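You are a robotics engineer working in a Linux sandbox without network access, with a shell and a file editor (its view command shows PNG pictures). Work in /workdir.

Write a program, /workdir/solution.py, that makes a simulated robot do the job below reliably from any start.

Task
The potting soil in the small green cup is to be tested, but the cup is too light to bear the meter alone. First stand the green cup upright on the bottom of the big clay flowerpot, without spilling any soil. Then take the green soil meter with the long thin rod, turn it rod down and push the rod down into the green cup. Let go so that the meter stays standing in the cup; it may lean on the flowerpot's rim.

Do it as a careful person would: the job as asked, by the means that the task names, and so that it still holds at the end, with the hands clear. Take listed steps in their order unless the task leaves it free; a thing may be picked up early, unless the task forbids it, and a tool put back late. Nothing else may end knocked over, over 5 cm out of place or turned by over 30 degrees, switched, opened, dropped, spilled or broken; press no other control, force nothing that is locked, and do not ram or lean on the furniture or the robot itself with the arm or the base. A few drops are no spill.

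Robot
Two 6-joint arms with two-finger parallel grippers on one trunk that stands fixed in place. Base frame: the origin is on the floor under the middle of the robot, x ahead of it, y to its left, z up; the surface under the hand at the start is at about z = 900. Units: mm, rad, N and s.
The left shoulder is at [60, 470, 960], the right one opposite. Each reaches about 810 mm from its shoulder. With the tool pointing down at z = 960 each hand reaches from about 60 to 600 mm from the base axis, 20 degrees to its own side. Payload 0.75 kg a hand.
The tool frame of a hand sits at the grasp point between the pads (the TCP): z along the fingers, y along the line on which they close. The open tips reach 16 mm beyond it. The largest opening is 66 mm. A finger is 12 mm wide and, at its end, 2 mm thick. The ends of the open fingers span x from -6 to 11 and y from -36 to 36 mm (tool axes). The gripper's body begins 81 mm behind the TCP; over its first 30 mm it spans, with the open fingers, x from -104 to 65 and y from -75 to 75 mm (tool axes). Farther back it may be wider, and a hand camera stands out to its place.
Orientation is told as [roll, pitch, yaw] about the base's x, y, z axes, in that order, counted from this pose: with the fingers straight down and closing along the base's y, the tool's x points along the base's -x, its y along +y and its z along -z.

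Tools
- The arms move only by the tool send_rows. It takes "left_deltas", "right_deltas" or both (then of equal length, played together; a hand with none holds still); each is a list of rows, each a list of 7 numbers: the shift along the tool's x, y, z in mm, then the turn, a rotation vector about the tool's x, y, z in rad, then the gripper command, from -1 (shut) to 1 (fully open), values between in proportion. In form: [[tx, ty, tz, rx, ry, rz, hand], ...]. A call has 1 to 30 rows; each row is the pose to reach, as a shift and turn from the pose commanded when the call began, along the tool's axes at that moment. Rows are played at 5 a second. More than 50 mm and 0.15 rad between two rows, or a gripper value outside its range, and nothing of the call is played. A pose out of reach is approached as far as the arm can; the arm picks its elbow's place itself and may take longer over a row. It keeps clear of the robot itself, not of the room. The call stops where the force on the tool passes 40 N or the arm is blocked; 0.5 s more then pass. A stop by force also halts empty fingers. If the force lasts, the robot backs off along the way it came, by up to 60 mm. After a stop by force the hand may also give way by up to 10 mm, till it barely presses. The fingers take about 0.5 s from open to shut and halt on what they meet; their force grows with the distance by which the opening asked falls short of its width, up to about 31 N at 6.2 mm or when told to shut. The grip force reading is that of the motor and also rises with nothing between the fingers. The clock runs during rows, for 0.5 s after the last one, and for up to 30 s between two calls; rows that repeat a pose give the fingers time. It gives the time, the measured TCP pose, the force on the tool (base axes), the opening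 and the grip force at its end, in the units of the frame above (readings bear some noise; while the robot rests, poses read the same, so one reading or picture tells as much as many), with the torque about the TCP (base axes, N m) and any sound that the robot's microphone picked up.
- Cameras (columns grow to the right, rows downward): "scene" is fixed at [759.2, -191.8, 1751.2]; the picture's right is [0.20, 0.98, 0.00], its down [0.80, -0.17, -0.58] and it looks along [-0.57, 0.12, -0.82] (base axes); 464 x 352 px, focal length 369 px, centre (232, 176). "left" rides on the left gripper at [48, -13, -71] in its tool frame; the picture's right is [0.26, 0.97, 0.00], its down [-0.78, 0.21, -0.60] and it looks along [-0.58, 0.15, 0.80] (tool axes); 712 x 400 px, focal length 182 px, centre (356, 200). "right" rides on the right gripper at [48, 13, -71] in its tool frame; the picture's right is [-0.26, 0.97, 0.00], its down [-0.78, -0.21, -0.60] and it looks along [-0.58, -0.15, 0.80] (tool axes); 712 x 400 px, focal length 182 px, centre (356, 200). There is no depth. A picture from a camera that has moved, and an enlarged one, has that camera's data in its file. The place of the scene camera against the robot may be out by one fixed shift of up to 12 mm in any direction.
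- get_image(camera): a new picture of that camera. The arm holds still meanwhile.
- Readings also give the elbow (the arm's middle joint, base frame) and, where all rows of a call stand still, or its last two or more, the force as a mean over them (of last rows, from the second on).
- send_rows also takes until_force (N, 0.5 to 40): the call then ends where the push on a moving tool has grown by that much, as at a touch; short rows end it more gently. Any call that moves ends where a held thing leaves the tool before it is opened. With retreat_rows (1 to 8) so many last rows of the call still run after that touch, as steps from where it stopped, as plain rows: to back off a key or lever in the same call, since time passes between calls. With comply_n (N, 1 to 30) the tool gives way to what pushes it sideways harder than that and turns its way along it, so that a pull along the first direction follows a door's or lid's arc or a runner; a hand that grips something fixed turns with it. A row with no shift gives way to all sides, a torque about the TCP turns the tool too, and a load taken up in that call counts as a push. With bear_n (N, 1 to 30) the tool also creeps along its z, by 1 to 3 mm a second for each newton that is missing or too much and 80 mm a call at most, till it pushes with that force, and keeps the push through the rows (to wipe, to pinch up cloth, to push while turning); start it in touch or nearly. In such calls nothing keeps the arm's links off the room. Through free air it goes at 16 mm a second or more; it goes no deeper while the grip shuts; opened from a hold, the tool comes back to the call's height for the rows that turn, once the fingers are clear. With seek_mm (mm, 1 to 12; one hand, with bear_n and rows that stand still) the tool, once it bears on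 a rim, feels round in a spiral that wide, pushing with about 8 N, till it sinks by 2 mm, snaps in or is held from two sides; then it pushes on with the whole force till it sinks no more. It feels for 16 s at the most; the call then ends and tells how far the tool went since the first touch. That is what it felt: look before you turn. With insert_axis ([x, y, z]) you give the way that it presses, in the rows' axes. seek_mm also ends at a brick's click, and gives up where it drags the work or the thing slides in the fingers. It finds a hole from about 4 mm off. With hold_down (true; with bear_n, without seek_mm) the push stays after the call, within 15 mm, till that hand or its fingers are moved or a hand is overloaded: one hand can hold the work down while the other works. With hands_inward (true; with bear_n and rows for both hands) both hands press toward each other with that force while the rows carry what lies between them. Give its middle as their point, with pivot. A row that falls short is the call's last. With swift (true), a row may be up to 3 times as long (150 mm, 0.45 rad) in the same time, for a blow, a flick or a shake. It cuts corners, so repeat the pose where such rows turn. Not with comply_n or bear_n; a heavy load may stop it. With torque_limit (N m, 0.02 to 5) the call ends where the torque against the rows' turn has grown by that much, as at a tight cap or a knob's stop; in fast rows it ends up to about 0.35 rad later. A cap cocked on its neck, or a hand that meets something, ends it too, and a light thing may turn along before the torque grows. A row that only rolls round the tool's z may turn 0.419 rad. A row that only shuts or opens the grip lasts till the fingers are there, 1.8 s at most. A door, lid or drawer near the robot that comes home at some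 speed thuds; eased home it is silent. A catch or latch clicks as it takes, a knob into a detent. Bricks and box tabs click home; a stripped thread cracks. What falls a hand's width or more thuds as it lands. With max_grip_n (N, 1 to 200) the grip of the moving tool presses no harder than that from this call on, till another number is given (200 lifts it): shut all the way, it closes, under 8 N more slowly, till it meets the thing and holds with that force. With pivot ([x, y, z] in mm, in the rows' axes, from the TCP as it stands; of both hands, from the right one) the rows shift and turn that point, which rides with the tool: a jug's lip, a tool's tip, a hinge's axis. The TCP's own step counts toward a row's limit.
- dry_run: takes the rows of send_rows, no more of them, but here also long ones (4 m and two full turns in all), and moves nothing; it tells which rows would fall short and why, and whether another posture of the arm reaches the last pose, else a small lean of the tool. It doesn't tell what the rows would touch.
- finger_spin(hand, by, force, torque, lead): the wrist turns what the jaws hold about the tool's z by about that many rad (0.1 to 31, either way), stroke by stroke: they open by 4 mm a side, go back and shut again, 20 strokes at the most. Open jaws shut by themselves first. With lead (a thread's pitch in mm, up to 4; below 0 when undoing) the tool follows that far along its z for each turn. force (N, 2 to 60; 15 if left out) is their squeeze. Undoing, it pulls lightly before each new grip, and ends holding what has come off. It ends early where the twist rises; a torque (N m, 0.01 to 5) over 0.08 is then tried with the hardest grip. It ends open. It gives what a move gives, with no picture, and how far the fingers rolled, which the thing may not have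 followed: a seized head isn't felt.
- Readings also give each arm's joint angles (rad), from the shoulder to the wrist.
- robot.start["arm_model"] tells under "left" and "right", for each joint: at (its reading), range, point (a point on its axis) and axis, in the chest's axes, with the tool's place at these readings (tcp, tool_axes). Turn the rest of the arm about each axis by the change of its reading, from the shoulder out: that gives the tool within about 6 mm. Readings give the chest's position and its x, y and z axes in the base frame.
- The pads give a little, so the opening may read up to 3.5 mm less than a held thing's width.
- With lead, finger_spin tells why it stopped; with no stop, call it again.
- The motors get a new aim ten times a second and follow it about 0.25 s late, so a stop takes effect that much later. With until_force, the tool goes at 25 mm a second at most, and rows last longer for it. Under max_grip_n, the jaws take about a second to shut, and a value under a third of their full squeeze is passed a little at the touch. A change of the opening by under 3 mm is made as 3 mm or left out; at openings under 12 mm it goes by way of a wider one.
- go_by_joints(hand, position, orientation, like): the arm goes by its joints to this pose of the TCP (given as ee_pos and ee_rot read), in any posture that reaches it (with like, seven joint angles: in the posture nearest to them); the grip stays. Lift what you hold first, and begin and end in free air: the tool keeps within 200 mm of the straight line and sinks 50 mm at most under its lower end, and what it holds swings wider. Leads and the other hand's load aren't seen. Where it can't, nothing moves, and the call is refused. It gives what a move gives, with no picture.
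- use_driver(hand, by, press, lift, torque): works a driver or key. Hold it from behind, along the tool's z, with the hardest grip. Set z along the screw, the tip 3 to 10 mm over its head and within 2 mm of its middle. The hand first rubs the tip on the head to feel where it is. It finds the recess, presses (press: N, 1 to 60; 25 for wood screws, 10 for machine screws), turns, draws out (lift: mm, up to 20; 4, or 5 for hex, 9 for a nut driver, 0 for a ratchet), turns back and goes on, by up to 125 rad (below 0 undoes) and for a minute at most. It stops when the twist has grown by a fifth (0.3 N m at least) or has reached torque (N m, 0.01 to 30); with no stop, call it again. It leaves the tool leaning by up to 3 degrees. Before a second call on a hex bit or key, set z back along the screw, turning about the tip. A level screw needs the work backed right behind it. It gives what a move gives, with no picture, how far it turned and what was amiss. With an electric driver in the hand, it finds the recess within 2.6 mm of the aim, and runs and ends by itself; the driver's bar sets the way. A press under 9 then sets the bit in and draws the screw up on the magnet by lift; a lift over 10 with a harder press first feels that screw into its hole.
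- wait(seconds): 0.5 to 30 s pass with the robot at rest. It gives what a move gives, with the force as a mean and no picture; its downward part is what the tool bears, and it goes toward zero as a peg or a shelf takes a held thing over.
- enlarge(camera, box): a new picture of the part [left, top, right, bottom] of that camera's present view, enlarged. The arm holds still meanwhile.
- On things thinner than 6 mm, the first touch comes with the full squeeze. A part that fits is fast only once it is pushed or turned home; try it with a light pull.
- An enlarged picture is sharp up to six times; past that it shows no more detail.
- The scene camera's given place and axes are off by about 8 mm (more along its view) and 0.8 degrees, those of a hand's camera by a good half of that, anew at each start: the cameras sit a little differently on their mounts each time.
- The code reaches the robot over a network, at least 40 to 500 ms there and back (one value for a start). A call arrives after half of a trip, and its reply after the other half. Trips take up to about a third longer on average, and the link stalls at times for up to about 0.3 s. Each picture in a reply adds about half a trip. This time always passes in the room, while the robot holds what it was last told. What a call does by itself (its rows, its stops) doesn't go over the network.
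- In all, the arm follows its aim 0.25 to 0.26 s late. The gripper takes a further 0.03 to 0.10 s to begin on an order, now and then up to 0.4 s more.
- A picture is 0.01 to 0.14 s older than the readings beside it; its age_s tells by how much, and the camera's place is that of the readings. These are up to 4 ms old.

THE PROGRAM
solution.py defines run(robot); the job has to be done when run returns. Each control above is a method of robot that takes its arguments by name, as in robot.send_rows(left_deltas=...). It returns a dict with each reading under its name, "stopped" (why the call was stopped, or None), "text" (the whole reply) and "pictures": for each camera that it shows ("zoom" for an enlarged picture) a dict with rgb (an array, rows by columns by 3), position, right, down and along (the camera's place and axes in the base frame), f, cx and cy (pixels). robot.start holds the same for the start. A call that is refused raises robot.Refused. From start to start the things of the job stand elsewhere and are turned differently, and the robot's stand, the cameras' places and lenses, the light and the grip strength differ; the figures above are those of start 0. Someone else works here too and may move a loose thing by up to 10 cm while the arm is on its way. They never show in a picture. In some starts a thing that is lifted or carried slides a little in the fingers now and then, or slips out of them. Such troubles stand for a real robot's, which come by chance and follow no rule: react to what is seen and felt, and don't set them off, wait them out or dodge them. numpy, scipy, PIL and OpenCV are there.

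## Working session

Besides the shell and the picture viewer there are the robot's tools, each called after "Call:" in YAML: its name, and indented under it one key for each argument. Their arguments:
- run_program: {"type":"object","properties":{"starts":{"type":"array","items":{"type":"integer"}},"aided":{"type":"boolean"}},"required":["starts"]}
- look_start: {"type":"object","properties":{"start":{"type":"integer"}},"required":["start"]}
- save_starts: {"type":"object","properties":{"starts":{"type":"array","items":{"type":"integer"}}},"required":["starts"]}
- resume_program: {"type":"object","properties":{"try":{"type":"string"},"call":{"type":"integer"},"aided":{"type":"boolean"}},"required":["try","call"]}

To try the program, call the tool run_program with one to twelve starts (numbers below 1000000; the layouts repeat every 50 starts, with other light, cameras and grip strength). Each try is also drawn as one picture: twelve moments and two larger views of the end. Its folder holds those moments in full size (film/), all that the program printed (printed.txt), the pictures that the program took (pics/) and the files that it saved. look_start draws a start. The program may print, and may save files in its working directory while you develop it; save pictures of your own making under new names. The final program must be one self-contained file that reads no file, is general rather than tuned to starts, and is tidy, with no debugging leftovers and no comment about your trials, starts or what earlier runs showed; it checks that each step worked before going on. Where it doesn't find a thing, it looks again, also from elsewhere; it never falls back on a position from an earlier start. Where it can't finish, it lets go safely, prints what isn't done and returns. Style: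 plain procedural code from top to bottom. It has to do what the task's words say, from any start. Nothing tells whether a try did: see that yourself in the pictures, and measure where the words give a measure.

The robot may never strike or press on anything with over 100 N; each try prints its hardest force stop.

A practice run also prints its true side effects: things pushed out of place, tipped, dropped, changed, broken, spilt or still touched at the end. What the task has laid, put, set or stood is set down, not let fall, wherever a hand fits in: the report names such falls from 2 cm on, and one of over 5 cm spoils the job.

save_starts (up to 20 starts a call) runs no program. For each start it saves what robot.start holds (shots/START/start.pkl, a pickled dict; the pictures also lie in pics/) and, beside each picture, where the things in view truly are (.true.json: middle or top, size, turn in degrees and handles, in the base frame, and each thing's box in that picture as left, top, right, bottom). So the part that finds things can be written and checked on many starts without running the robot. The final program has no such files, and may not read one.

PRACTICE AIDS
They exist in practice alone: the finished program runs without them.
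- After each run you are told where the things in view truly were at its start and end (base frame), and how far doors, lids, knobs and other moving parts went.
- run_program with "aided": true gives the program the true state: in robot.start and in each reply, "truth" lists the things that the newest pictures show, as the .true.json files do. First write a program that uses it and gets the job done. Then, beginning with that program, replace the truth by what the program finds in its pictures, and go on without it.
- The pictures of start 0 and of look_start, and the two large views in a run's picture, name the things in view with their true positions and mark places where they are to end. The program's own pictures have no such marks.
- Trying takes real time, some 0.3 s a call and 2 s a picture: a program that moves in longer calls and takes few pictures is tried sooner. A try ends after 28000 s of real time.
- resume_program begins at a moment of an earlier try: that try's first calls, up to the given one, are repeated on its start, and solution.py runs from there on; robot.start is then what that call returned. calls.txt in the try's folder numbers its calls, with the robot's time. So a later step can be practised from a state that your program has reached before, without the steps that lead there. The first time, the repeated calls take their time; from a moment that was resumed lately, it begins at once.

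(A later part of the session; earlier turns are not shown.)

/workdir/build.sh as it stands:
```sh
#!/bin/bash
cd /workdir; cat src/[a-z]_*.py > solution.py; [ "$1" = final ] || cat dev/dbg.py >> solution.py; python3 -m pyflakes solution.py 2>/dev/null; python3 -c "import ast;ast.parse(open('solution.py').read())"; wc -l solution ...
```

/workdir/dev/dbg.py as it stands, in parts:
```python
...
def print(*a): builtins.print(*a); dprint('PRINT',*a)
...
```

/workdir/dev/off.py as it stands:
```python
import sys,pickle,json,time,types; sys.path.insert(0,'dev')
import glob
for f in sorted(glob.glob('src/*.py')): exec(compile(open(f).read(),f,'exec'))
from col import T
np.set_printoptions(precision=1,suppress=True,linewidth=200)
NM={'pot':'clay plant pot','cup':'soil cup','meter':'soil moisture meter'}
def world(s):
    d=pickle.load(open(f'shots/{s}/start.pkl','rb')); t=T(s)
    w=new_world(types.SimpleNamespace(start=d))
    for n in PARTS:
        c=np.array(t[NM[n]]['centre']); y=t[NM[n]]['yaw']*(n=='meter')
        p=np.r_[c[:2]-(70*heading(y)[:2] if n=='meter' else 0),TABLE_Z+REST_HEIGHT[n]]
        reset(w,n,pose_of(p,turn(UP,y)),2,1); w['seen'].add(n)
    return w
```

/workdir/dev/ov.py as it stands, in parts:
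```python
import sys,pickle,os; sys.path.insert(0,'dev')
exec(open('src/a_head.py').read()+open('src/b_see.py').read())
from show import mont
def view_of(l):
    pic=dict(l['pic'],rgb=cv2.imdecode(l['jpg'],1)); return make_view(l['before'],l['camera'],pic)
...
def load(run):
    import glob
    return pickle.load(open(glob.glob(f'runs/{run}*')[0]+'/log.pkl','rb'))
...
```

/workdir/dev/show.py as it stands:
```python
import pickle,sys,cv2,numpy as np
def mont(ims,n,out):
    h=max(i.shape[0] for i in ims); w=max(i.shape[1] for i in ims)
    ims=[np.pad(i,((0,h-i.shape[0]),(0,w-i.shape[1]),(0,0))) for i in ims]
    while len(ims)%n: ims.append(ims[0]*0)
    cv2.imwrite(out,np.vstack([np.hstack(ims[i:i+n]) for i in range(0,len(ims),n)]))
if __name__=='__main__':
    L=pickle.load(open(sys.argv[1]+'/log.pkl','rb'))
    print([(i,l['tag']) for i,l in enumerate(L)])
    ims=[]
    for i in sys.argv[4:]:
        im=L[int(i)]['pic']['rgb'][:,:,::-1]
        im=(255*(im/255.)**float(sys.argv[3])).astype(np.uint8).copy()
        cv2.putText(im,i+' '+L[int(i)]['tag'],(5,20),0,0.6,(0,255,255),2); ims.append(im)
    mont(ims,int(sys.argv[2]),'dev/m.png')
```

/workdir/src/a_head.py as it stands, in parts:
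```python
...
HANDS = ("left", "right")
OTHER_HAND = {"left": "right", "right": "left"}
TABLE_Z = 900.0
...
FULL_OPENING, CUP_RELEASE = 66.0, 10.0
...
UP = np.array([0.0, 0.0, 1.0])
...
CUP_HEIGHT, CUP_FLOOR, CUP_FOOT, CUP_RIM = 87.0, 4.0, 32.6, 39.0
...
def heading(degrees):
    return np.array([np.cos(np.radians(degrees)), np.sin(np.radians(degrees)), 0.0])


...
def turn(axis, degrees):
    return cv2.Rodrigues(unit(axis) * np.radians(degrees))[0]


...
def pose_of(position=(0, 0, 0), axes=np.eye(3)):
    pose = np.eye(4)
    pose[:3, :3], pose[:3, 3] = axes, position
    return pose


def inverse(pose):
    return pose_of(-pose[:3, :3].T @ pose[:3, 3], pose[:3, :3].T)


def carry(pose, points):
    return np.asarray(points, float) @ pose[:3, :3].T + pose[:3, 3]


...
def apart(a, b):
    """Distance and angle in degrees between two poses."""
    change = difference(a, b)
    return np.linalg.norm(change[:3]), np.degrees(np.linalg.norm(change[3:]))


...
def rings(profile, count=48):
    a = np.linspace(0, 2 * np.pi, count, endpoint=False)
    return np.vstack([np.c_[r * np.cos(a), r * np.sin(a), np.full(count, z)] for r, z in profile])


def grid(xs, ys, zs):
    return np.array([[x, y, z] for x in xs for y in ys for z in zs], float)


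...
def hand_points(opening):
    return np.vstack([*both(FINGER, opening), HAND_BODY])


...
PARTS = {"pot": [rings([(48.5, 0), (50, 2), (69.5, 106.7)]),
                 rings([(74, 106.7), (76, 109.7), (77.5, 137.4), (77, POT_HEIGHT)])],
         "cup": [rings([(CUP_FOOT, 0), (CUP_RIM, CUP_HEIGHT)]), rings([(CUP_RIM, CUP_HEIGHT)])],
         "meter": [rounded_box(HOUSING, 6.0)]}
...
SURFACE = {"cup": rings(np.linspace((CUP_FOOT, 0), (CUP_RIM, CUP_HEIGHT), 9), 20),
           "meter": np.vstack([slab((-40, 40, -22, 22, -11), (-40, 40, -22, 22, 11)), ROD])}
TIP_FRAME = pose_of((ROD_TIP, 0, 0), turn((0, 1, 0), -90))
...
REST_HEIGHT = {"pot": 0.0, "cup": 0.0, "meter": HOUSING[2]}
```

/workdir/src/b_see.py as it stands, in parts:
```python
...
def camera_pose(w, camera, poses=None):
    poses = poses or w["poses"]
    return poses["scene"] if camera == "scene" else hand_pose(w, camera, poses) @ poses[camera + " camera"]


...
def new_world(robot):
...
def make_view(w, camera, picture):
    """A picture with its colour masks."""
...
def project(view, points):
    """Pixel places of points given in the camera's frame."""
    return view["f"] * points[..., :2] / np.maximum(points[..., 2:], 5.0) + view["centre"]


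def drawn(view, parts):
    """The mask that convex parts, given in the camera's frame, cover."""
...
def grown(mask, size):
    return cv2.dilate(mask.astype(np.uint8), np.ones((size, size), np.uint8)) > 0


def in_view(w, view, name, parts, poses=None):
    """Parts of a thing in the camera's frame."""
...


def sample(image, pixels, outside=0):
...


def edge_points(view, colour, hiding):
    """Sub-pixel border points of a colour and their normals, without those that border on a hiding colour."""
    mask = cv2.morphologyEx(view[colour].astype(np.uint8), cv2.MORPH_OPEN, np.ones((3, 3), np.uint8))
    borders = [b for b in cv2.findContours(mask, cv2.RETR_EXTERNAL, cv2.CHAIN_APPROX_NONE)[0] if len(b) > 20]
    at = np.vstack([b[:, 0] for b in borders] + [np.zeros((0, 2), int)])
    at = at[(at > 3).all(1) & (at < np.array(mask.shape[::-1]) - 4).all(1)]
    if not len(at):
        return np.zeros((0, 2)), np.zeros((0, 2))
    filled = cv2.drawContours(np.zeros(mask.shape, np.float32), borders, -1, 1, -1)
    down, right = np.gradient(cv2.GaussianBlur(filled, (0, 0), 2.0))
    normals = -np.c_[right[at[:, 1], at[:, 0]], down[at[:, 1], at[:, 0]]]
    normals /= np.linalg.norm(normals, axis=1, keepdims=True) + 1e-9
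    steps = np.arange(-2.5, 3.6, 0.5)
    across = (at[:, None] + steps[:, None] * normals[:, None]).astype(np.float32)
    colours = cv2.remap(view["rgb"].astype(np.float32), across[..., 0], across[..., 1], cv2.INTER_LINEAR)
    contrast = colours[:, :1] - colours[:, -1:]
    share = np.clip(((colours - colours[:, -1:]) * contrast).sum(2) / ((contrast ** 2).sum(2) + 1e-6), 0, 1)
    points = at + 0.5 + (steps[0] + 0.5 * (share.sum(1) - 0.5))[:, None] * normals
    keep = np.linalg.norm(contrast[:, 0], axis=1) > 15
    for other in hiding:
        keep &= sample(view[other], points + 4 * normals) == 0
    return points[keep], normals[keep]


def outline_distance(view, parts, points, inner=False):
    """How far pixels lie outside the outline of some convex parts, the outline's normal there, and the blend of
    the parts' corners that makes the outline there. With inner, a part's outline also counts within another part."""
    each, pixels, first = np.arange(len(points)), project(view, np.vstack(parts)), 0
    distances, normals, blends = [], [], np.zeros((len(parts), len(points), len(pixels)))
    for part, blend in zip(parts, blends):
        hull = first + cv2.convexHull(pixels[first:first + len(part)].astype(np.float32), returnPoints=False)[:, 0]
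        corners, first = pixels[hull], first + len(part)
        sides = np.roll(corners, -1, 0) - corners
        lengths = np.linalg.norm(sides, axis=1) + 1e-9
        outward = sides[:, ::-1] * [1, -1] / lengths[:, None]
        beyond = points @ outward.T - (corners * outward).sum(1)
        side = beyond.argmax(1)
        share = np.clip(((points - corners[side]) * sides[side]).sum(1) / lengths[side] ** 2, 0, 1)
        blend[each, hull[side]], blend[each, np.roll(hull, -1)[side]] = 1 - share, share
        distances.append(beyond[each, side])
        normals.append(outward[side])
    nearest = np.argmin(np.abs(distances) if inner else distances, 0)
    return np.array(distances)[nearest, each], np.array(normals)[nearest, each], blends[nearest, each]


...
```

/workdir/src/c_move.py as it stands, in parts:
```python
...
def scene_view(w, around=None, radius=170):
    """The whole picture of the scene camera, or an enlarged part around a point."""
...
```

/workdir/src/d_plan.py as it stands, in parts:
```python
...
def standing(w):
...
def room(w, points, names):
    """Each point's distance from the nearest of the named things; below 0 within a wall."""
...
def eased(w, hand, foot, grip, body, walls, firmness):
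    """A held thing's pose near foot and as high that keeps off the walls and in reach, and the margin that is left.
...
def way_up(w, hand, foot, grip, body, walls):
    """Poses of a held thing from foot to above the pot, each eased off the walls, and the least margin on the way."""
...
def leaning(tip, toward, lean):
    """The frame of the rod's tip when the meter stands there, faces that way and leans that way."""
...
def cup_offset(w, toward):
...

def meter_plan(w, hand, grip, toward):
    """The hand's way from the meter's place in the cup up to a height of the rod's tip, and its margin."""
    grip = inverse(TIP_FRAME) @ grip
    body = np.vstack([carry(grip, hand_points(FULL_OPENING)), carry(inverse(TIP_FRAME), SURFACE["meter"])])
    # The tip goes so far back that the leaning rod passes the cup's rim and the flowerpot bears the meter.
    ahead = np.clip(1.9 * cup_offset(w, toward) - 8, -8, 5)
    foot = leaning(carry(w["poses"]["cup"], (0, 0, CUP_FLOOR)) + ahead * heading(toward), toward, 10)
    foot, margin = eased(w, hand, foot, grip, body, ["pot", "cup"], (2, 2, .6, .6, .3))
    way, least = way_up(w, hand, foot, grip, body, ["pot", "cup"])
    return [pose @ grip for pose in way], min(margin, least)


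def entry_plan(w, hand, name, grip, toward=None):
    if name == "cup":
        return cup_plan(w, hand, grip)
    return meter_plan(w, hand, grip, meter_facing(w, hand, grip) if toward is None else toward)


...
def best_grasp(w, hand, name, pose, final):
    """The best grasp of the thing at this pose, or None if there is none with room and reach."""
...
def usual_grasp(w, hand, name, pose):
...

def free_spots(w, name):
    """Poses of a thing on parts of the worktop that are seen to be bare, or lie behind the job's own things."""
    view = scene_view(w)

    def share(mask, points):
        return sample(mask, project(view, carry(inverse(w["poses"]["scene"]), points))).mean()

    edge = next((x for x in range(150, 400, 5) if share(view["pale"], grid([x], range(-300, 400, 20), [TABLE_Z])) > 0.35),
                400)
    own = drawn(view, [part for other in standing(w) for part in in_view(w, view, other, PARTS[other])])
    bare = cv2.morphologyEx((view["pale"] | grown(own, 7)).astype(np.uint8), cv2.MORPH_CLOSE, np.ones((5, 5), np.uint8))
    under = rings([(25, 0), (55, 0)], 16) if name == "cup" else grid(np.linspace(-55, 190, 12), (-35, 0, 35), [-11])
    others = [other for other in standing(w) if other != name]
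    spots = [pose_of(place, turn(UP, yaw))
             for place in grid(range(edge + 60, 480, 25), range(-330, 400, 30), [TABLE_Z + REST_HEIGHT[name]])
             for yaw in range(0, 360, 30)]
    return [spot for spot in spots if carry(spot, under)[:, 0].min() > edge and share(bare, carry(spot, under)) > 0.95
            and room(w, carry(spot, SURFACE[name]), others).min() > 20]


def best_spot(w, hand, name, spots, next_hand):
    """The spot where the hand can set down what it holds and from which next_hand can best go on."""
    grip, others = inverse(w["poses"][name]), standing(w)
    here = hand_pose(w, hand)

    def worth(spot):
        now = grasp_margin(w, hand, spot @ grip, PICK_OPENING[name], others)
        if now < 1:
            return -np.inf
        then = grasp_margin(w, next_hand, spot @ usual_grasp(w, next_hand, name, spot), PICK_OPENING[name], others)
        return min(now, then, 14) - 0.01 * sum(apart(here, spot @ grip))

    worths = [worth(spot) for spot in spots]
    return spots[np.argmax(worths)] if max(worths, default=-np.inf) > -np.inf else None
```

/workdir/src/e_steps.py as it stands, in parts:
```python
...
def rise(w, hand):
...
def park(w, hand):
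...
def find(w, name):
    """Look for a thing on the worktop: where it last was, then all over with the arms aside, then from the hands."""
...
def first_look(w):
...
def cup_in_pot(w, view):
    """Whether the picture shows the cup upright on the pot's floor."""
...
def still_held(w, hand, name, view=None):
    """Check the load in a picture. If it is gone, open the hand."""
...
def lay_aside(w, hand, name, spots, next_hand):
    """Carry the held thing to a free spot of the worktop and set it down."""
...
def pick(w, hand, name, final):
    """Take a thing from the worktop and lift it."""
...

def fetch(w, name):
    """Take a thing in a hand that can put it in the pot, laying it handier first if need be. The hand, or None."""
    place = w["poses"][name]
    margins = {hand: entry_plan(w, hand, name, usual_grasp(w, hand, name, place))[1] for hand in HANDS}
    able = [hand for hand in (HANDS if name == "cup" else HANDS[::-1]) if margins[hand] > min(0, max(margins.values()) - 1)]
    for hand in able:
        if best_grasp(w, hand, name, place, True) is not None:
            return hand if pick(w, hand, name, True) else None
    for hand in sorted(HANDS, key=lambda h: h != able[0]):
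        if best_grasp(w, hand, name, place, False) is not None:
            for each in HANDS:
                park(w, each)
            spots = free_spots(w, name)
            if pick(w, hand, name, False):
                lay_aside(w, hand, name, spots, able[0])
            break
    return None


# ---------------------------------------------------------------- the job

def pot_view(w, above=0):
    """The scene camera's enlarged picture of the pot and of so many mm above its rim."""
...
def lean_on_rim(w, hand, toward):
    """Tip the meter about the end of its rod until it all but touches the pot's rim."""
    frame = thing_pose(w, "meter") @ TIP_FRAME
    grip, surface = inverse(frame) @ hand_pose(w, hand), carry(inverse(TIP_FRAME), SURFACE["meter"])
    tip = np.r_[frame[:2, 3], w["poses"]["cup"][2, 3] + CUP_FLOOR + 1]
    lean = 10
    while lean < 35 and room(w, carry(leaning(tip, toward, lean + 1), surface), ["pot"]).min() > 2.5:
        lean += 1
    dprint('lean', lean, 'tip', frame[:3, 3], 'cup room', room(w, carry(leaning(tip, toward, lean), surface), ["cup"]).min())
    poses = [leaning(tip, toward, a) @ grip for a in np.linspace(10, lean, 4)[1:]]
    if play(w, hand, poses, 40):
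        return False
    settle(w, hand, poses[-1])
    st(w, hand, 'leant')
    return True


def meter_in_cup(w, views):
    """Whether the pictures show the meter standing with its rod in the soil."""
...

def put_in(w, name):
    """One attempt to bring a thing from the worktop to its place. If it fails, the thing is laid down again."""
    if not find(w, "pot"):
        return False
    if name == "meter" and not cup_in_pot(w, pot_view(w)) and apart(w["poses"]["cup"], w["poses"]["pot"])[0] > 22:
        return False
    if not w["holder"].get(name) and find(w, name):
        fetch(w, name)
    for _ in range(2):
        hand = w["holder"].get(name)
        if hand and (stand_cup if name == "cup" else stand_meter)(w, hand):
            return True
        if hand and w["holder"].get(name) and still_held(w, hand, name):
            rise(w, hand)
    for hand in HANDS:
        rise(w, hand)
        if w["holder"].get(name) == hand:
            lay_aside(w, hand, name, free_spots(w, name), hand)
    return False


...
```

View /workdir/dev/m.png

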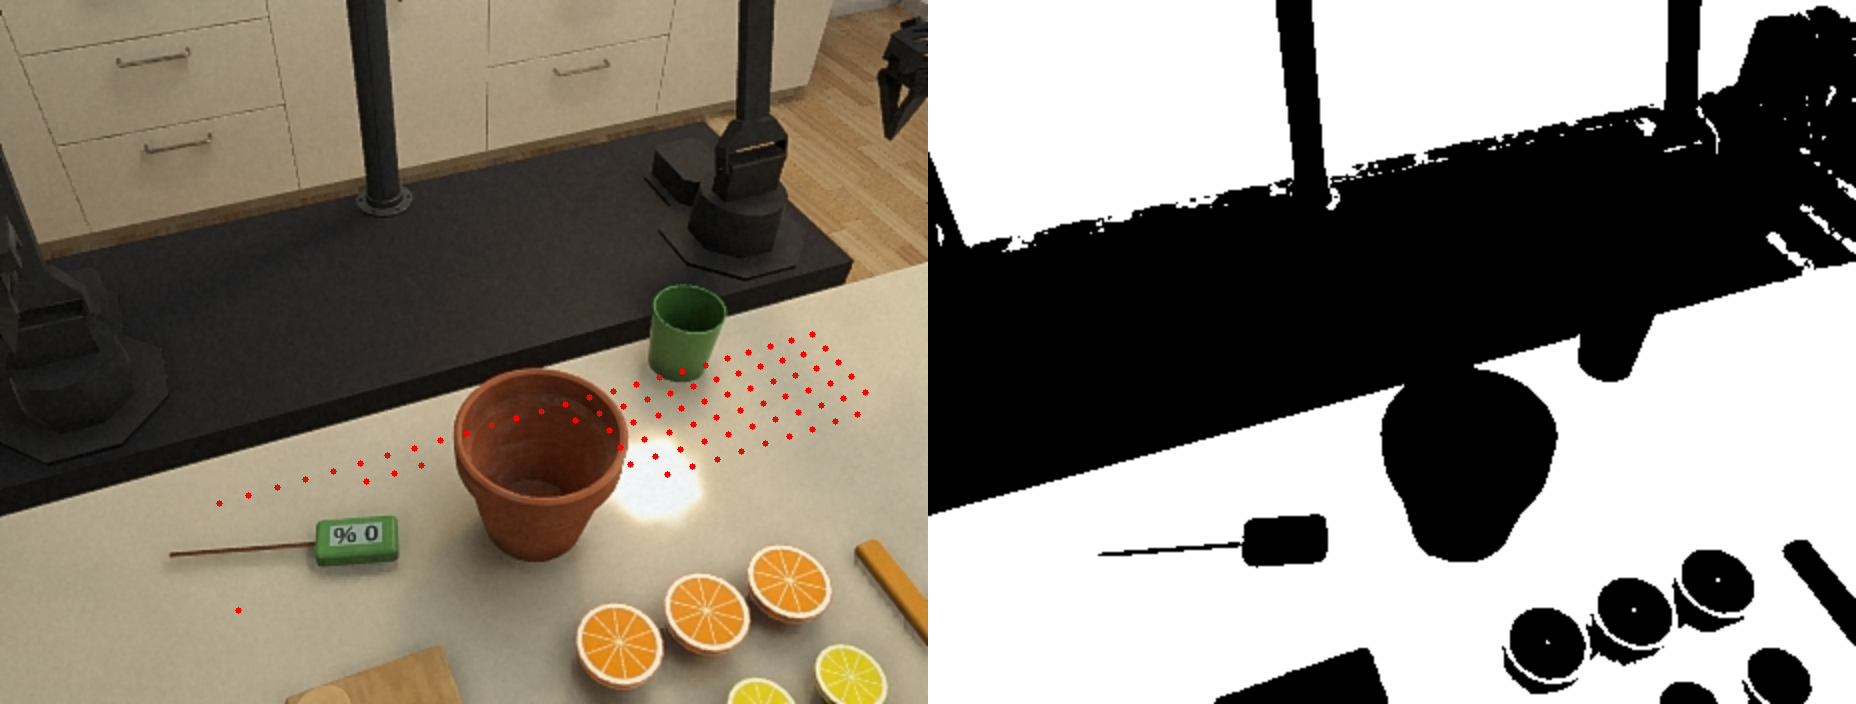

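```bash
cd /workdir; python3 - <<'EOF'
p='src/d_plan.py'; s=open(p).read()
a=s.index('def meter_plan('); b=s.index('def entry_plan(')
s=s[:a]+'''def tip_place(w, toward):
    """Where the rod's tip goes: so far back that the leaning rod passes the cup's rim and the pot bears the meter."""
    return carry(w["poses"]["cup"], (0, 0, CUP_FLOOR)) + np.clip(1.2 * cup_offset(w, toward) - 5, -8, 4) * heading(toward)


def meter_plan(w, hand, grip, toward):
    """The hand's way from the meter's place in the cup up to a height of the rod's tip, and its margin."""
    grip = inverse(TIP_FRAME) @ grip
    body = np.vstack([carry(grip, hand_points(FULL_OPENING)), carry(inverse(TIP_FRAME), SURFACE["meter"])])
    foot = leaning(tip_place(w, toward), toward, 10)
    foot, margin = eased(w, hand, foot, grip, body, ["pot", "cup"], (2, 2, .6, .6, .3))
    way, least = way_up(w, hand, foot, grip, body, ["pot", "cup"])
    return [pose @ grip for pose in way], min(margin, least)


'''+s[b:]
open(p,'w').write(s)

p='src/e_steps.py'; s=open(p).read()
s=s.replace('''    tip = np.r_[frame[:2, 3], w["poses"]["cup"][2, 3] + CUP_FLOOR + 1]
    lean = 10
''','''    tip, lean = tip_place(w, toward) + UP, 10
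''')
a=s.index('def fetch('); b=s.index('# ---------------------------------------------------------------- the job')
s=s[:a]+'''def fetch(w, name, leeway):
    """Take a thing in a hand that can put it in the pot, or else lay it where such a hand can take it."""
    place = w["poses"][name]
    margins = {hand: entry_plan(w, hand, name, usual_grasp(w, hand, name, place))[1] for hand in HANDS}
    enough = min(1, max(margins.values()) - 1) - leeway
    able = [hand for hand in (HANDS if name == "cup" else HANDS[::-1]) if margins[hand] > enough]
    for hand in able:
        if best_grasp(w, hand, name, place, True) is not None:
            pick(w, hand, name, True)
            return
    for hand in able[0], OTHER_HAND[able[0]]:
        if best_grasp(w, hand, name, place, False) is not None:
            spots = free_spots(w, name) if all([park(w, each) for each in HANDS]) else []
            if spots and pick(w, hand, name, False):
                lay_aside(w, hand, name, spots, able[0])
            return


'''+s[b:]
a=s.index('def put_in(')
s=s[:a]+'''def put_in(w, name, leeway):
    """One attempt to bring a thing from the worktop to its place. If it fails, the thing is laid down again."""
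    if not find(w, "pot"):
        return False
    if not w["holder"].get(name):
        view = pot_view(w, 60 * (name == "meter"))
        if cup_in_pot(w, view) and (name == "cup" or name in w["seen"] and meter_in_cup(w, [view])):
            return True
        if name == "meter" and apart(w["poses"]["cup"], w["poses"]["pot"])[0] > 22 or not find(w, name):
            return False
        fetch(w, name, leeway)
    hand = w["holder"].get(name)
    for _ in range(2):
        if w["holder"].get(name) and (stand_cup if name == "cup" else stand_meter)(w, hand):
            return True
        if w["holder"].get(name) and still_held(w, hand, name):
            rise(w, hand)
    for each in HANDS:
        rise(w, each)
    if w["holder"].get(name):
        lay_aside(w, hand, name, free_spots(w, name), hand)
    return False


def run(robot):
    w = new_world(robot)
    first_look(w)
    find(w, "meter")
    for name in ("cup", "meter"):
        if not any(put_in(w, name, leeway) for leeway in (0, 0, 0, 0, 0, 6, 6, 6, 6)):
            print("Not done:", name)
            break
        for hand in HANDS:
            park(w, hand)
'''
open(p,'w').write(s)
EOF
./build.sh; cat > dev/t5.py <<'EOF'
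exec(open('dev/off.py').read())
o=[]
for s in range(40):
    w=world(s); d=w['robot'].start; view=make_view(w,'scene',d['pictures']['scene'])
    def share(mask, points): return sample(mask, project(view, carry(inverse(w["poses"]["scene"]), points))).mean()
    edge = next((x for x in range(150, 400, 5) if share(view["pale"], grid([x], range(-300, 400, 20), [TABLE_Z])) > 0.35),400)
    ox=[t['centre'][0] for t in json.load(open(glob.glob(f'shots/{s}/pics/*scene.true.json')[0]))['things'] if t['name']=='orange half']
    o.append(f"{s}:{edge}/{int(ox[0])-370 if ox else '?'}")
print(' '.join(o))
EOF
python3 dev/t5.py
```

```text
1273 solution.py
0:205/200 1:150/200 2:210/200 3:230/200 4:215/200 5:250/250 6:230/200 7:220/200 8:210/200 9:240/200 10:260/250 11:235/200 12:230/200 13:235/? 14:235/200 15:245/250 16:240/200 17:225/200 18:235/200 19:210/200 20:270/250 21:195/200 22:265/250 23:250/250 24:150/200 25:260/250 26:235/250 27:265/250 28:230/200 29:235/200 30:275/250 31:225/200 32:260/250 33:250/200 34:240/200 35:260/250 36:200/200 37:225/200 38:225/200 39:160/200
```

```bash
cd /workdir; cat > dev/t6.py <<'EOF'
exec(open('dev/off.py').read())
import ov
for run in sys.argv[1:]:
    L=ov.load(run); o=[]
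    for l in L[:9]:
        w=l.get('after',l['before']); v=ov.view_of(l); T_=inverse(camera_pose(w,l['camera']))
        prof=[]
        for x in range(120,330,3):
            P=carry(T_,grid([x],range(-500,600,10),[TABLE_Z])); px=project(v,P); ins=(sample(np.ones_like(v['pale']),px)>0)&(P[:,2]>20)
            prof.append(sample(v['pale'],px)[ins].mean() if ins.sum()>5 else np.nan)
        prof=np.array(prof); d=prof[2:]-prof[:-2]
        if np.isfinite(d).any(): o.append(f"{l['n']}{l['camera'][0]}:{123+3*np.nanargmax(d)}({np.nanmax(d):.1f})")
    print(run,' '.join(o))
EOF
python3 dev/t6.py 010_start1 010_start2 010_start3 010_start4 010_start5 010_start6 011_start15 011_start22 011_start21 011_start13; python3 -c "
from PIL import Image
m=Image.new('RGB',(464*3,352))
for i,s in enumerate((1,24,39)): m.paste(Image.open(f'shots/{s}/pics/000_scene.png'),(464*i,0))
m.save('dev/m.png')"
```

```text
010_start1 0s:141(1.0) 0r:201(0.4) 0l:219(1.0) 1s:147(1.0) 2s:147(1.0) 3s:147(1.0) 6l:219(1.0) 8l:222(1.0) 10l:234(0.0)
010_start2 0s:204(0.3) 0r:183(0.2) 0l:225(0.6) 1s:213(0.7) 2s:219(0.6) 3s:219(0.4) 6l:228(0.8) 8l:228(0.8) 10l:228(0.7)
010_start3 0s:231(0.7) 0r:201(0.8) 0l:216(0.9) 1s:216(0.8) 2s:216(0.8) 3s:216(0.7) 5l:219(0.5) 7l:219(0.4) 9l:219(0.3)
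010_start4 0s:216(0.6) 0r:225(0.4) 0l:222(0.8) 1s:216(0.7) 2s:219(0.7) 3s:219(0.7) 6l:219(0.6) 8l:219(0.6) 10l:219(0.7)
010_start5 0s:246(0.7) 0r:255(0.1) 0l:267(1.0) 1s:276(0.5) 2s:267(0.4) 3s:267(0.5) 6l:264(1.0) 8l:264(0.9) 10l:264(0.7)
010_start6 0s:228(0.9) 0r:243(0.2) 0l:213(0.9) 1s:216(0.8) 2s:216(0.7) 3s:216(0.6) 6l:213(0.8) 8l:216(0.6) 10l:216(0.6)
011_start15 0s:246(0.2) 0r:252(0.3) 0l:267(0.5) 1s:267(0.9) 2s:267(0.7) 3s:267(0.7) 6s:267(0.7) 8l:267(0.9) 10l:267(0.8)
011_start22 0s:261(0.9) 0r:261(0.6) 0l:267(1.0) 1s:264(0.9) 2s:267(0.9) 3s:267(0.8) 5l:270(0.9) 7l:270(1.0) 9l:270(1.0)
011_start21 0s:192(0.4) 0r:225(0.5) 0l:216(1.0) 1s:213(0.9) 2s:213(0.5) 3s:216(0.5) 5l:213(0.3) 7l:216(0.2) 9l:216(0.1)
011_start13 0s:231(0.4) 0r:210(0.9) 0l:210(0.5) 1s:225(1.0) 2s:222(0.7) 3s:222(0.7) 5l:222(1.0) 7l:222(0.9) 9l:222(1.0)
```

View /workdir/dev/m.png

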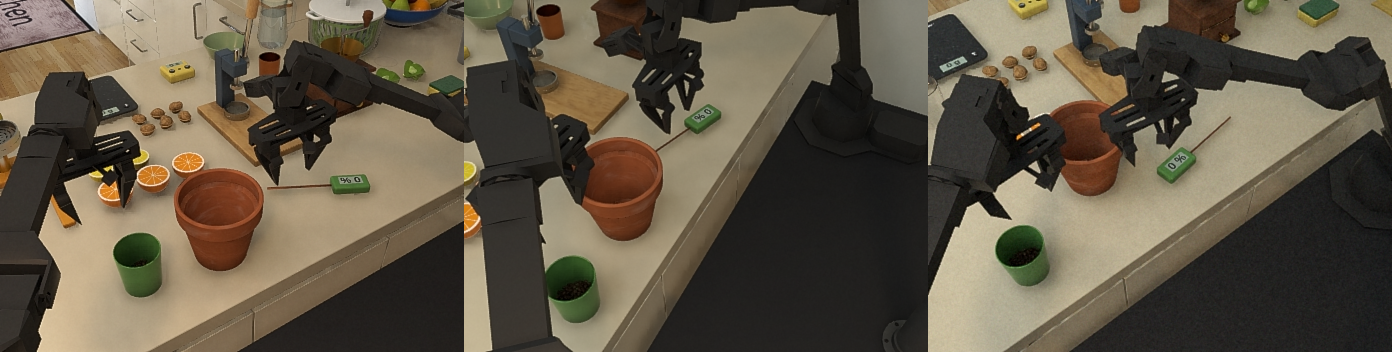

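```bash
cd /workdir; python3 - <<'EOF'
p='src/d_plan.py'; s=open(p).read()
a=s.index('def free_spots('); b=s.index('def best_spot(')
s=s[:a]+'''def free_spots(w, name):
    """Poses of a thing on parts of the worktop that are seen to be bare, or lie behind the job's own things."""
    view, others = scene_view(w), [other for other in standing(w) if other != name]
    own = drawn(view, [part for each in standing(w) for part in in_view(w, view, each, PARTS[each])])
    bare = (view["pale"] | grown(own, 7)).astype(np.uint8)
    bare = cv2.morphologyEx(bare, cv2.MORPH_CLOSE, np.ones((5, 5), np.uint8))
    under = rings([(25, 0), (55, 0)], 16) if name == "cup" else grid(np.linspace(-55, 190, 12), (-35, 0, 35), [-11])
    spots = [pose_of(place, turn(UP, yaw))
             for place in grid(range(w["edge"] + 57, 480, 25), range(-330, 400, 30), [TABLE_Z + REST_HEIGHT[name]])
             for yaw in range(0, 360, 30)]
    return [spot for spot in spots
            if carry(spot, under)[:, 0].min() > w["edge"] and share(w, view, bare, carry(spot, under)) > 0.95
            and room(w, carry(spot, SURFACE[name]), others).min() > 20]


'''+s[b:]
open(p,'w').write(s)
p='src/b_see.py'; s=open(p).read()
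s=s.replace('''def edge_points(''','''def share(w, view, mask, points):
    """The share of some points of the room that show within a mask."""
    return sample(mask, project(view, carry(inverse(camera_pose(w, view["camera"])), points))).mean()


def near_edge(w, view):
    """How far ahead the pale worktop begins."""
    xs = np.arange(140, 340, 4)
    pale = np.array([share(w, view, view["pale"], grid([x], range(-500, 600, 10), [TABLE_Z])) for x in xs])
    return int(xs[2 + np.argmax(pale[4:] - pale[:-4])])


def edge_points(''')
s=s.replace('''    share = np.clip(((colours''','''    inside = np.clip(((colours''').replace("(share.sum(1) - 0.5)","(inside.sum(1) - 0.5)")
s=s.replace('''        share = np.clip(((points - corners''','''        along = np.clip(((points - corners''').replace("= 1 - share, share","= 1 - along, along")
open(p,'w').write(s)
p='src/e_steps.py'; s=open(p).read()
s=s.replace('''    for hand in HANDS:
        if not calibrated[hand]:
''','''    w["edge"] = max(near_edge(w, views["scene"]), near_edge(w, views["left"]))
    for hand in HANDS:
        if not calibrated[hand]:
''')
open(p,'w').write(s)
EOF
./build.sh; cat > dev/t5.py <<'EOF'
exec(open('dev/off.py').read())
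o=[]
for s in range(40):
    d=pickle.load(open(f'shots/{s}/start.pkl','rb')); w=new_world(types.SimpleNamespace(start=d)); first_look(w)
    ox=[t['centre'][0] for t in json.load(open(glob.glob(f'shots/{s}/pics/*scene.true.json')[0]))['things'] if t['name']=='orange half']
    o.append(f"{s}:{w['edge']-(int(ox[0])-350 if ox else 220)}")
print(' '.join(o))
EOF
python3 dev/t5.py
```

```text
1281 solution.py
0:92 1:4 2:4 3:0 4:4 5:2 6:-4 7:4 8:4 9:4 10:-6 11:4 12:8 13:0 14:0 15:-2 16:4 17:0 18:4 19:8 20:-2 21:0 22:2 23:-6 24:4 25:-6 26:2 27:-2 28:-8 29:4 30:-6 31:-4 32:2 33:0 34:8 35:-2 36:0 37:4 38:4 39:0
```

Call:
run_program:
  starts: [15,7,22,32,18,36]
  aided: true

```text
start 15: the program ran to its end; ended at 208 s after 146 calls; force stops 0; side effects: none; picture: runs/012_start15/film.png
truly, at the start (base frame, mm): soil cup middle [317.0, 216.0, 943.0], turned 107.0 degrees; soil moisture meter middle [412.0, -271.0, 911.0], turned -105.0 degrees; soil cup top [317.0, 216.0, 904.0], turned 107.0 degrees; clay plant pot middle [460.0, -30.0, 970.0], turned -25.0 degrees; orange half middle [620.0, 150.0, 918.0], turned -90.0 degrees; orange half middle [620.0, 65.0, 918.0], turned -90.0 degrees; orange half middle [620.0, -20.0, 918.0], turned -90.0 degrees; lemon half middle [710.0, 150.0, 914.0], turned -90.0 degrees; lemon half middle [710.0, 65.0, 914.0], turned -90.0 degrees
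truly, at the end (base frame, mm): soil cup middle [466.0, -24.0, 951.0], turned 102.0 degrees; clay pot top [460.0, -30.0, 908.0], turned -25.0 degrees; soil moisture meter middle [470.0, -58.0, 1005.0], turned 101.0 degrees; soil cup top [466.0, -24.0, 912.0], turned 102.0 degrees; coffee mill crank middle [690.0, -568.0, 1109.0], turned to -0.0 degrees (shut 0.0, open 360.0); coffee mill drawer middle [665.0, -510.0, 931.0], slid to 0.0 (shut 0.0, open 75.0); hand coffee mill middle [690.0, -510.0, 986.0], turned -90.0 degrees
truly, parts that move: vacuum jar lid turns from 0 (shut) to 100 (open) degrees: 0 at the start, 0 to 0 on the way, 0 at the end; coffee mill drawer slides from 0 (shut) to 75 (open) mm: 0 at the start, 0 to 0 on the way, 0 at the end; baking unit top drawer slides from 0 (shut) to 405 (open) mm: 0 at the start, 0 to 0 on the way, 0 at the end; coffee mill crank turns from 0 (shut) to 360 (open) degrees: -0 at the start, -0 to -0 on the way, -0 at the end; nut cracker lever turns from 0 (shut) to 90 (open) degrees: 0.1 at the start, 0.1 to 0.1 on the way, 0.1 at the end; vacuum pump knob slides from 0 (shut) to 30 (open) mm: -0 at the start, -0 to -0 on the way, -0 at the end

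start 7: the program ran to its end; ended at 186 s after 136 calls; force stops 0; side effects: none; picture: runs/012_start7/film.png
truly, at the start (base frame, mm): soil cup middle [289.0, 226.0, 943.0], turned -162.0 degrees; clay pot top [412.0, -18.0, 908.0], turned -176.0 degrees; soil moisture meter middle [450.0, -287.0, 911.0], turned -84.0 degrees; soil cup top [289.0, 226.0, 904.0], turned -162.0 degrees; clay plant pot middle [412.0, -18.0, 970.0], turned -176.0 degrees; orange half middle [570.0, 150.0, 918.0], turned -90.0 degrees; orange half middle [570.0, -20.0, 918.0], turned -90.0 degrees; orange half middle [570.0, 65.0, 918.0], turned -90.0 degrees; lemon half middle [660.0, 150.0, 914.0], turned -90.0 degrees; lemon half middle [660.0, 65.0, 914.0], turned -90.0 degrees; lever citrus press middle [690.0, 330.0, 1077.0], turned -90.0 degrees; vacuum jar lid middle [616.0, 591.0, 1011.0], turned to 0.0 degrees (shut 0.0, open 100.0)
truly, at the end (base frame, mm): soil cup middle [419.0, -12.0, 951.0], turned -154.0 degrees; clay pot top [412.0, -18.0, 908.0], turned -177.0 degrees; soil moisture meter middle [431.0, -46.0, 1007.0], turned 103.0 degrees; soil cup top [419.0, -12.0, 912.0], turned -154.0 degrees; vacuum jar lid middle [616.0, 591.0, 1011.0], turned to 0.0 degrees (shut 0.0, open 100.0); coffee mill crank middle [640.0, -568.0, 1109.0], turned to -0.0 degrees (shut 0.0, open 360.0); coffee mill drawer middle [615.0, -510.0, 931.0], slid to 0.0 (shut 0.0, open 75.0); hand coffee mill middle [640.0, -510.0, 986.0], turned -90.0 degrees; vacuum storage jar middle [626.0, 590.0, 951.0], turned -90.0 degrees; nut cracker lever middle [694.0, -260.0, 1152.0], turned to 0.1 degrees (shut 0.0, open 90.0)
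truly, parts that move: vacuum jar lid turns from 0 (shut) to 100 (open) degrees: 0 at the start, 0 to 0 on the way, 0 at the end; coffee mill drawer slides from 0 (shut) to 75 (open) mm: 0 at the start, 0 to 0 on the way, 0 at the end; nut cracker lever turns from 0 (shut) to 90 (open) degrees: 0.1 at the start, 0.1 to 0.1 on the way, 0.1 at the end; vacuum release key slides from 0 (shut) to 3 (open) mm: -0 at the start, -0 to -0 on the way, -0 at the end; nut cracker ram slides from 0 (shut) to 47 (open) mm: 0.1 at the start, 0.1 to 0.1 on the way, 0.1 at the end; coffee mill crank turns from 0 (shut) to 360 (open) degrees: -0 at the start, -0 to -0 on the way, -0 at the end; vacuum pump knob slides from 0 (shut) to 30 (open) mm: -0 at the start, -0 to -0 on the way, -0 at the end; citrus press ram slides from 0 (shut) to 90 (open) mm: 0 at the start, 0 to 0 on the way, 0 at the end

start 22: the program ran to its end; ended at 110 s after 71 calls; force stops 0; side effects: none; picture: runs/012_start22/film.png
truly, at the start (base frame, mm): soil cup middle [420.0, 370.0, 943.0], turned -28.0 degrees; clay pot top [478.0, 204.0, 908.0], turned 100.0 degrees; soil moisture meter middle [365.0, -162.0, 911.0], turned -48.0 degrees; soil cup top [420.0, 370.0, 904.0], turned -28.0 degrees; clay plant pot middle [478.0, 204.0, 970.0], turned 100.0 degrees; coffee mill crank middle [690.0, -468.0, 1109.0], turned to -0.0 degrees (shut 0.0, open 360.0); citrus press ram middle [750.0, 430.0, 1191.0], slid to 0.0 (shut 0.0, open 90.0); orange half middle [620.0, 250.0, 918.0], turned -90.0 degrees; vacuum release key middle [655.0, 650.0, 1017.0], slid to -0.0 (shut 0.0, open 3.0); sponge middle [550.0, -700.0, 916.0]; vacuum pump knob middle [670.0, 690.0, 1077.0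], slid to -0.0 (shut 0.0, open 30.0); coffee mill drawer middle [665.0, -410.0, 931.0], slid to 0.0 (shut 0.0, open 75.0); vacuum jar lid middle [666.0, 691.0, 1011.0], turned to 0.0 degrees (shut 0.0, open 100.0); orange half middle [620.0, 165.0, 918.0], turned -90.0 degrees; hand coffee mill middle [690.0, -410.0, 986.0], turned -90.0 degrees
truly, at the end (base frame, mm): soil cup middle [479.0, 196.0, 951.0], turned -73.0 degrees; clay pot top [479.0, 203.0, 908.0], turned 98.0 degrees; soil moisture meter middle [467.0, 168.0, 1010.0], turned 72.0 degrees; soil cup top [479.0, 196.0, 912.0], turned -73.0 degrees; clay plant pot middle [479.0, 203.0, 970.0], turned 98.0 degrees; coffee mill crank middle [690.0, -468.0, 1109.0], turned to -0.0 degrees (shut 0.0, open 360.0); sponge middle [550.0, -700.0, 916.0]; vacuum release key middle [655.0, 650.0, 1017.0], slid to -0.0 (shut 0.0, open 3.0); coffee mill drawer middle [665.0, -410.0, 931.0], slid to 0.0 (shut 0.0, open 75.0); vacuum pump knob middle [670.0, 690.0, 1077.0], slid to -0.0 (shut 0.0, open 30.0); hand coffee mill middle [690.0, -410.0, 986.0], turned -90.0 degrees; washed lettuce heart middle [668.0, -589.0, 921.0], turned -90.0 degrees
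truly, parts that move: coffee mill crank turns from 0 (shut) to 360 (open) degrees: -0 at the start, -0 to -0 on the way, -0 at the end; citrus press ram slides from 0 (shut) to 90 (open) mm: 0 at the start, 0 to 0 on the way, 0 at the end; vacuum release key slides from 0 (shut) to 3 (open) mm: -0 at the start, -0 to -0 on the way, -0 at the end; vacuum pump knob slides from 0 (shut) to 30 (open) mm: -0 at the start, -0 to -0 on the way, -0 at the end; coffee mill drawer slides from 0 (shut) to 75 (open) mm: 0 at the start, 0 to 0 on the way, 0 at the end; vacuum jar lid turns from 0 (shut) to 100 (open) degrees: 0 at the start, 0 to 0 on the way, 0 at the end; nut cracker ram slides from 0 (shut) to 47 (open) mm: 0.1 at the start, 0.1 to 0.1 on the way, 0.1 at the end; nut cracker lever turns from 0 (shut) to 90 (open) degrees: 0.1 at the start, 0.1 to 0.1 on the way, 0.1 at the end

start 32: the program ran to its end; ended at 112 s after 90 calls; force stops 0; side effects: none; picture: runs/012_start32/film.png
truly, at the start (base frame, mm): soil cup middle [411.0, 301.0, 943.0], turned 149.0 degrees; clay pot top [386.0, 109.0, 908.0], turned 70.0 degrees; soil moisture meter middle [449.0, -45.0, 911.0], turned -8.0 degrees; soil cup top [411.0, 301.0, 904.0], turned 149.0 degrees; clay plant pot middle [386.0, 109.0, 970.0], turned 70.0 degrees; orange half middle [620.0, 200.0, 918.0], turned -90.0 degrees; orange half middle [620.0, 115.0, 918.0], turned -90.0 degrees; coffee mill crank middle [690.0, -518.0, 1109.0], turned to -0.0 degrees (shut 0.0, open 360.0); baking unit top drawer middle [476.0, 430.0, 708.0], slid to 0.0 (shut 0.0, open 405.0); vacuum jar lid middle [666.0, 641.0, 1011.0], turned to 0.0 degrees (shut 0.0, open 100.0); lemon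 half middle [710.0, 200.0, 914.0], turned -90.0 degrees; lever citrus press middle [740.0, 380.0, 1077.0], turned -90.0 degrees; vacuum storage jar middle [676.0, 640.0, 951.0], turned -90.0 degrees; coffee mill drawer middle [665.0, -460.0, 931.0], slid to 0.0 (shut 0.0, open 75.0); hand coffee mill middle [690.0, -460.0, 986.0], turned -90.0 degrees; sponge middle [550.0, -750.0, 916.0]
truly, at the end (base frame, mm): soil cup middle [385.0, 101.0, 951.0], turned 142.0 degrees; clay pot top [386.0, 109.0, 908.0], turned 70.0 degrees; soil moisture meter middle [398.0, 72.0, 1011.0], turned 105.0 degrees; soil cup top [385.0, 101.0, 912.0], turned 142.0 degrees; coffee mill crank middle [690.0, -518.0, 1109.0], turned to -0.0 degrees (shut 0.0, open 360.0); vacuum release key middle [655.0, 600.0, 1017.0], slid to -0.0 (shut 0.0, open 3.0); clay plant pot middle [386.0, 109.0, 970.0], turned 70.0 degrees; vacuum pump knob middle [670.0, 640.0, 1077.0], slid to -0.0 (shut 0.0, open 30.0); coffee mill drawer middle [665.0, -460.0, 931.0], slid to 0.0 (shut 0.0, open 75.0); vacuum jar lid middle [666.0, 641.0, 1011.0], turned to 0.0 degrees (shut 0.0, open 100.0); hand coffee mill middle [690.0, -460.0, 986.0], turned -90.0 degrees; sponge middle [550.0, -750.0, 916.0]
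truly, parts that move: coffee mill crank turns from 0 (shut) to 360 (open) degrees: -0 at the start, -0 to -0 on the way, -0 at the end; baking unit top drawer slides from 0 (shut) to 405 (open) mm: 0 at the start, 0 to 0 on the way, 0 at the end; vacuum jar lid turns from 0 (shut) to 100 (open) degrees: 0 at the start, 0 to 0 on the way, 0 at the end; coffee mill drawer slides from 0 (shut) to 75 (open) mm: 0 at the start, 0 to 0 on the way, 0 at the end; vacuum pump knob slides from 0 (shut) to 30 (open) mm: -0 at the start, -0 to -0 on the way, -0 at the end; vacuum release key slides from 0 (shut) to 3 (open) mm: -0 at the start, -0 to -0 on the way, -0 at the end; citrus press ram slides from 0 (shut) to 90 (open) mm: 0 at the start, 0 to 0 on the way, 0 at the end; nut cracker ram slides from 0 (shut) to 47 (open) mm: 0.1 at the start, 0.1 to 0.1 on the way, 0.1 at the end

start 18: the program ran to its end; ended at 117 s after 81 calls; force stops 0; side effects: none; picture: runs/012_start18/film.png
truly, at the start (base frame, mm): soil cup middle [309.0, 246.0, 943.0], turned -162.0 degrees; soil moisture meter middle [347.0, -97.0, 911.0], turned -15.0 degrees; soil cup top [309.0, 246.0, 904.0], turned -162.0 degrees; clay plant pot middle [350.0, 60.0, 970.0], turned -90.0 degrees; orange half middle [570.0, 200.0, 918.0], turned -90.0 degrees; orange half middle [570.0, 115.0, 918.0], turned -90.0 degrees; orange half middle [570.0, 30.0, 918.0], turned -90.0 degrees; lemon half middle [660.0, 200.0, 914.0], turned -90.0 degrees; lemon half middle [660.0, 115.0, 914.0], turned -90.0 degrees; lever citrus press middle [690.0, 380.0, 1077.0], turned -90.0 degrees; nut cracker ram middle [700.0, -180.0, 1035.0], slid to 0.1 (shut 0.0, open 47.0);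 lever nut cracker middle [650.0, -180.0, 985.0], turned -90.0 degrees; nut cracker lever middle [694.0, -210.0, 1152.0], turned to 0.1 degrees (shut 0.0, open 90.0)
truly, at the end (base frame, mm): soil cup middle [350.0, 52.0, 951.0], turned -123.0 degrees; clay pot top [350.0, 60.0, 908.0], turned -90.0 degrees; soil moisture meter middle [359.0, 14.0, 1016.0], turned 100.0 degrees; soil cup top [350.0, 52.0, 912.0], turned -123.0 degrees; coffee mill crank middle [640.0, -518.0, 1109.0], turned to -0.0 degrees (shut 0.0, open 360.0); vacuum release key middle [605.0, 600.0, 1017.0], slid to -0.0 (shut 0.0, open 3.0); vacuum pump knob middle [620.0, 640.0, 1077.0], slid to -0.0 (shut 0.0, open 30.0); coffee mill drawer middle [615.0, -460.0, 931.0], slid to 0.0 (shut 0.0, open 75.0); vacuum jar lid middle [616.0, 641.0, 1011.0], turned to 0.0 degrees (shut 0.0, open 100.0); hand coffee mill middle [640.0, -460.0, 986.0], turned -90.0 degrees; washed lettuce heart middle [618.0, -639.0, 921.0], turned -90.0 degrees; vacuum storage jar middle [626.0, 640.0, 951.0], turned -90.0 degrees
truly, parts that move: nut cracker ram slides from 0 (shut) to 47 (open) mm: 0.1 at the start, 0.1 to 0.1 on the way, 0.1 at the end; nut cracker lever turns from 0 (shut) to 90 (open) degrees: 0.1 at the start, 0.1 to 0.1 on the way, 0.1 at the end; coffee mill crank turns from 0 (shut) to 360 (open) degrees: -0 at the start, -0 to -0 on the way, -0 at the end; coffee mill drawer slides from 0 (shut) to 75 (open) mm: 0 at the start, 0 to 0 on the way, 0 at the end; citrus press ram slides from 0 (shut) to 90 (open) mm: 0 at the start, 0 to 0 on the way, 0 at the end; vacuum release key slides from 0 (shut) to 3 (open) mm: -0 at the start, -0 to -0 on the way, -0 at the end; vacuum pump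 knob slides from 0 (shut) to 30 (open) mm: -0 at the start, -0 to -0 on the way, -0 at the end; vacuum jar lid turns from 0 (shut) to 100 (open) degrees: 0 at the start, 0 to 0 on the way, 0 at the end

start 36: the program ran to its end; ended at 115 s after 73 calls; force stops 0; side effects: none; picture: runs/012_start36/film.png
truly, at the start (base frame, mm): soil cup middle [338.0, 280.0, 943.0], turned -43.0 degrees; soil moisture meter middle [344.0, -149.0, 911.0], turned -137.0 degrees; soil cup top [338.0, 280.0, 904.0], turned -43.0 degrees; clay plant pot middle [314.0, 101.0, 970.0], turned 133.0 degrees; coffee mill crank middle [640.0, -468.0, 1109.0], turned to -0.0 degrees (shut 0.0, open 360.0); sponge middle [500.0, -700.0, 916.0]; coffee mill drawer middle [615.0, -410.0, 931.0], slid to 0.0 (shut 0.0, open 75.0); orange half middle [570.0, 250.0, 918.0], turned -90.0 degrees; hand coffee mill middle [640.0, -410.0, 986.0], turned -90.0 degrees; washed lettuce heart middle [618.0, -589.0, 921.0], turned -90.0 degrees; orange half middle [570.0, 165.0, 918.0], turned -90.0 degrees; citrus press ram middle [700.0, 430.0, 1191.0], slid to 0.0 (shut 0.0, open 90.0)
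truly, at the end (base frame, mm): soil cup middle [315.0, 93.0, 951.0], turned -36.0 degrees; clay pot top [314.0, 101.0, 908.0], turned 133.0 degrees; soil moisture meter middle [317.0, 53.0, 1016.0], turned 89.0 degrees; soil cup top [315.0, 93.0, 912.0], turned -36.0 degrees; coffee mill crank middle [640.0, -468.0, 1109.0], turned to -0.0 degrees (shut 0.0, open 360.0); vacuum release key middle [605.0, 650.0, 1017.0], slid to -0.0 (shut 0.0, open 3.0); sponge middle [500.0, -700.0, 916.0]; coffee mill drawer middle [615.0, -410.0, 931.0], slid to 0.0 (shut 0.0, open 75.0); vacuum pump knob middle [620.0, 690.0, 1077.0], slid to -0.0 (shut 0.0, open 30.0); hand coffee mill middle [640.0, -410.0, 986.0], turned -90.0 degrees; citrus press ram middle [700.0, 430.0, 1191.0], slid to 0.0 (shut 0.0, open 90.0); washed lettuce heart middle [618.0, -589.0, 921.0], turned -90.0 degrees; vacuum jar lid middle [616.0, 691.0, 1011.0], turned to 0.0 degrees (shut 0.0, open 100.0); clay plant pot middle [314.0, 101.0, 970.0], turned 133.0 degrees; orange half middle [570.0, 250.0, 918.0], turned -90.0 degrees; washed lettuce heart middle [615.0, -694.0, 917.0], turned -87.0 degrees
truly, parts that move: coffee mill crank turns from 0 (shut) to 360 (open) degrees: -0 at the start, -0 to -0 on the way, -0 at the end; coffee mill drawer slides from 0 (shut) to 75 (open) mm: 0 at the start, 0 to 0 on the way, 0 at the end; citrus press ram slides from 0 (shut) to 90 (open) mm: 0 at the start, 0 to 0 on the way, 0 at the end; citrus press lever turns from 0 (shut) to 95 (open) degrees: 0 at the start, 0 to 0 on the way, 0 at the end; vacuum release key slides from 0 (shut) to 3 (open) mm: -0 at the start, -0 to -0 on the way, -0 at the end; vacuum pump knob slides from 0 (shut) to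 30 (open) mm: -0 at the start, -0 to -0 on the way, -0 at the end; vacuum jar lid turns from 0 (shut) to 100 (open) degrees: 0 at the start, 0 to 0 on the way, 0 at the end; nut cracker lever turns from 0 (shut) to 90 (open) degrees: 0.1 at the start, 0.1 to 0.1 on the way, 0.1 at the end
```

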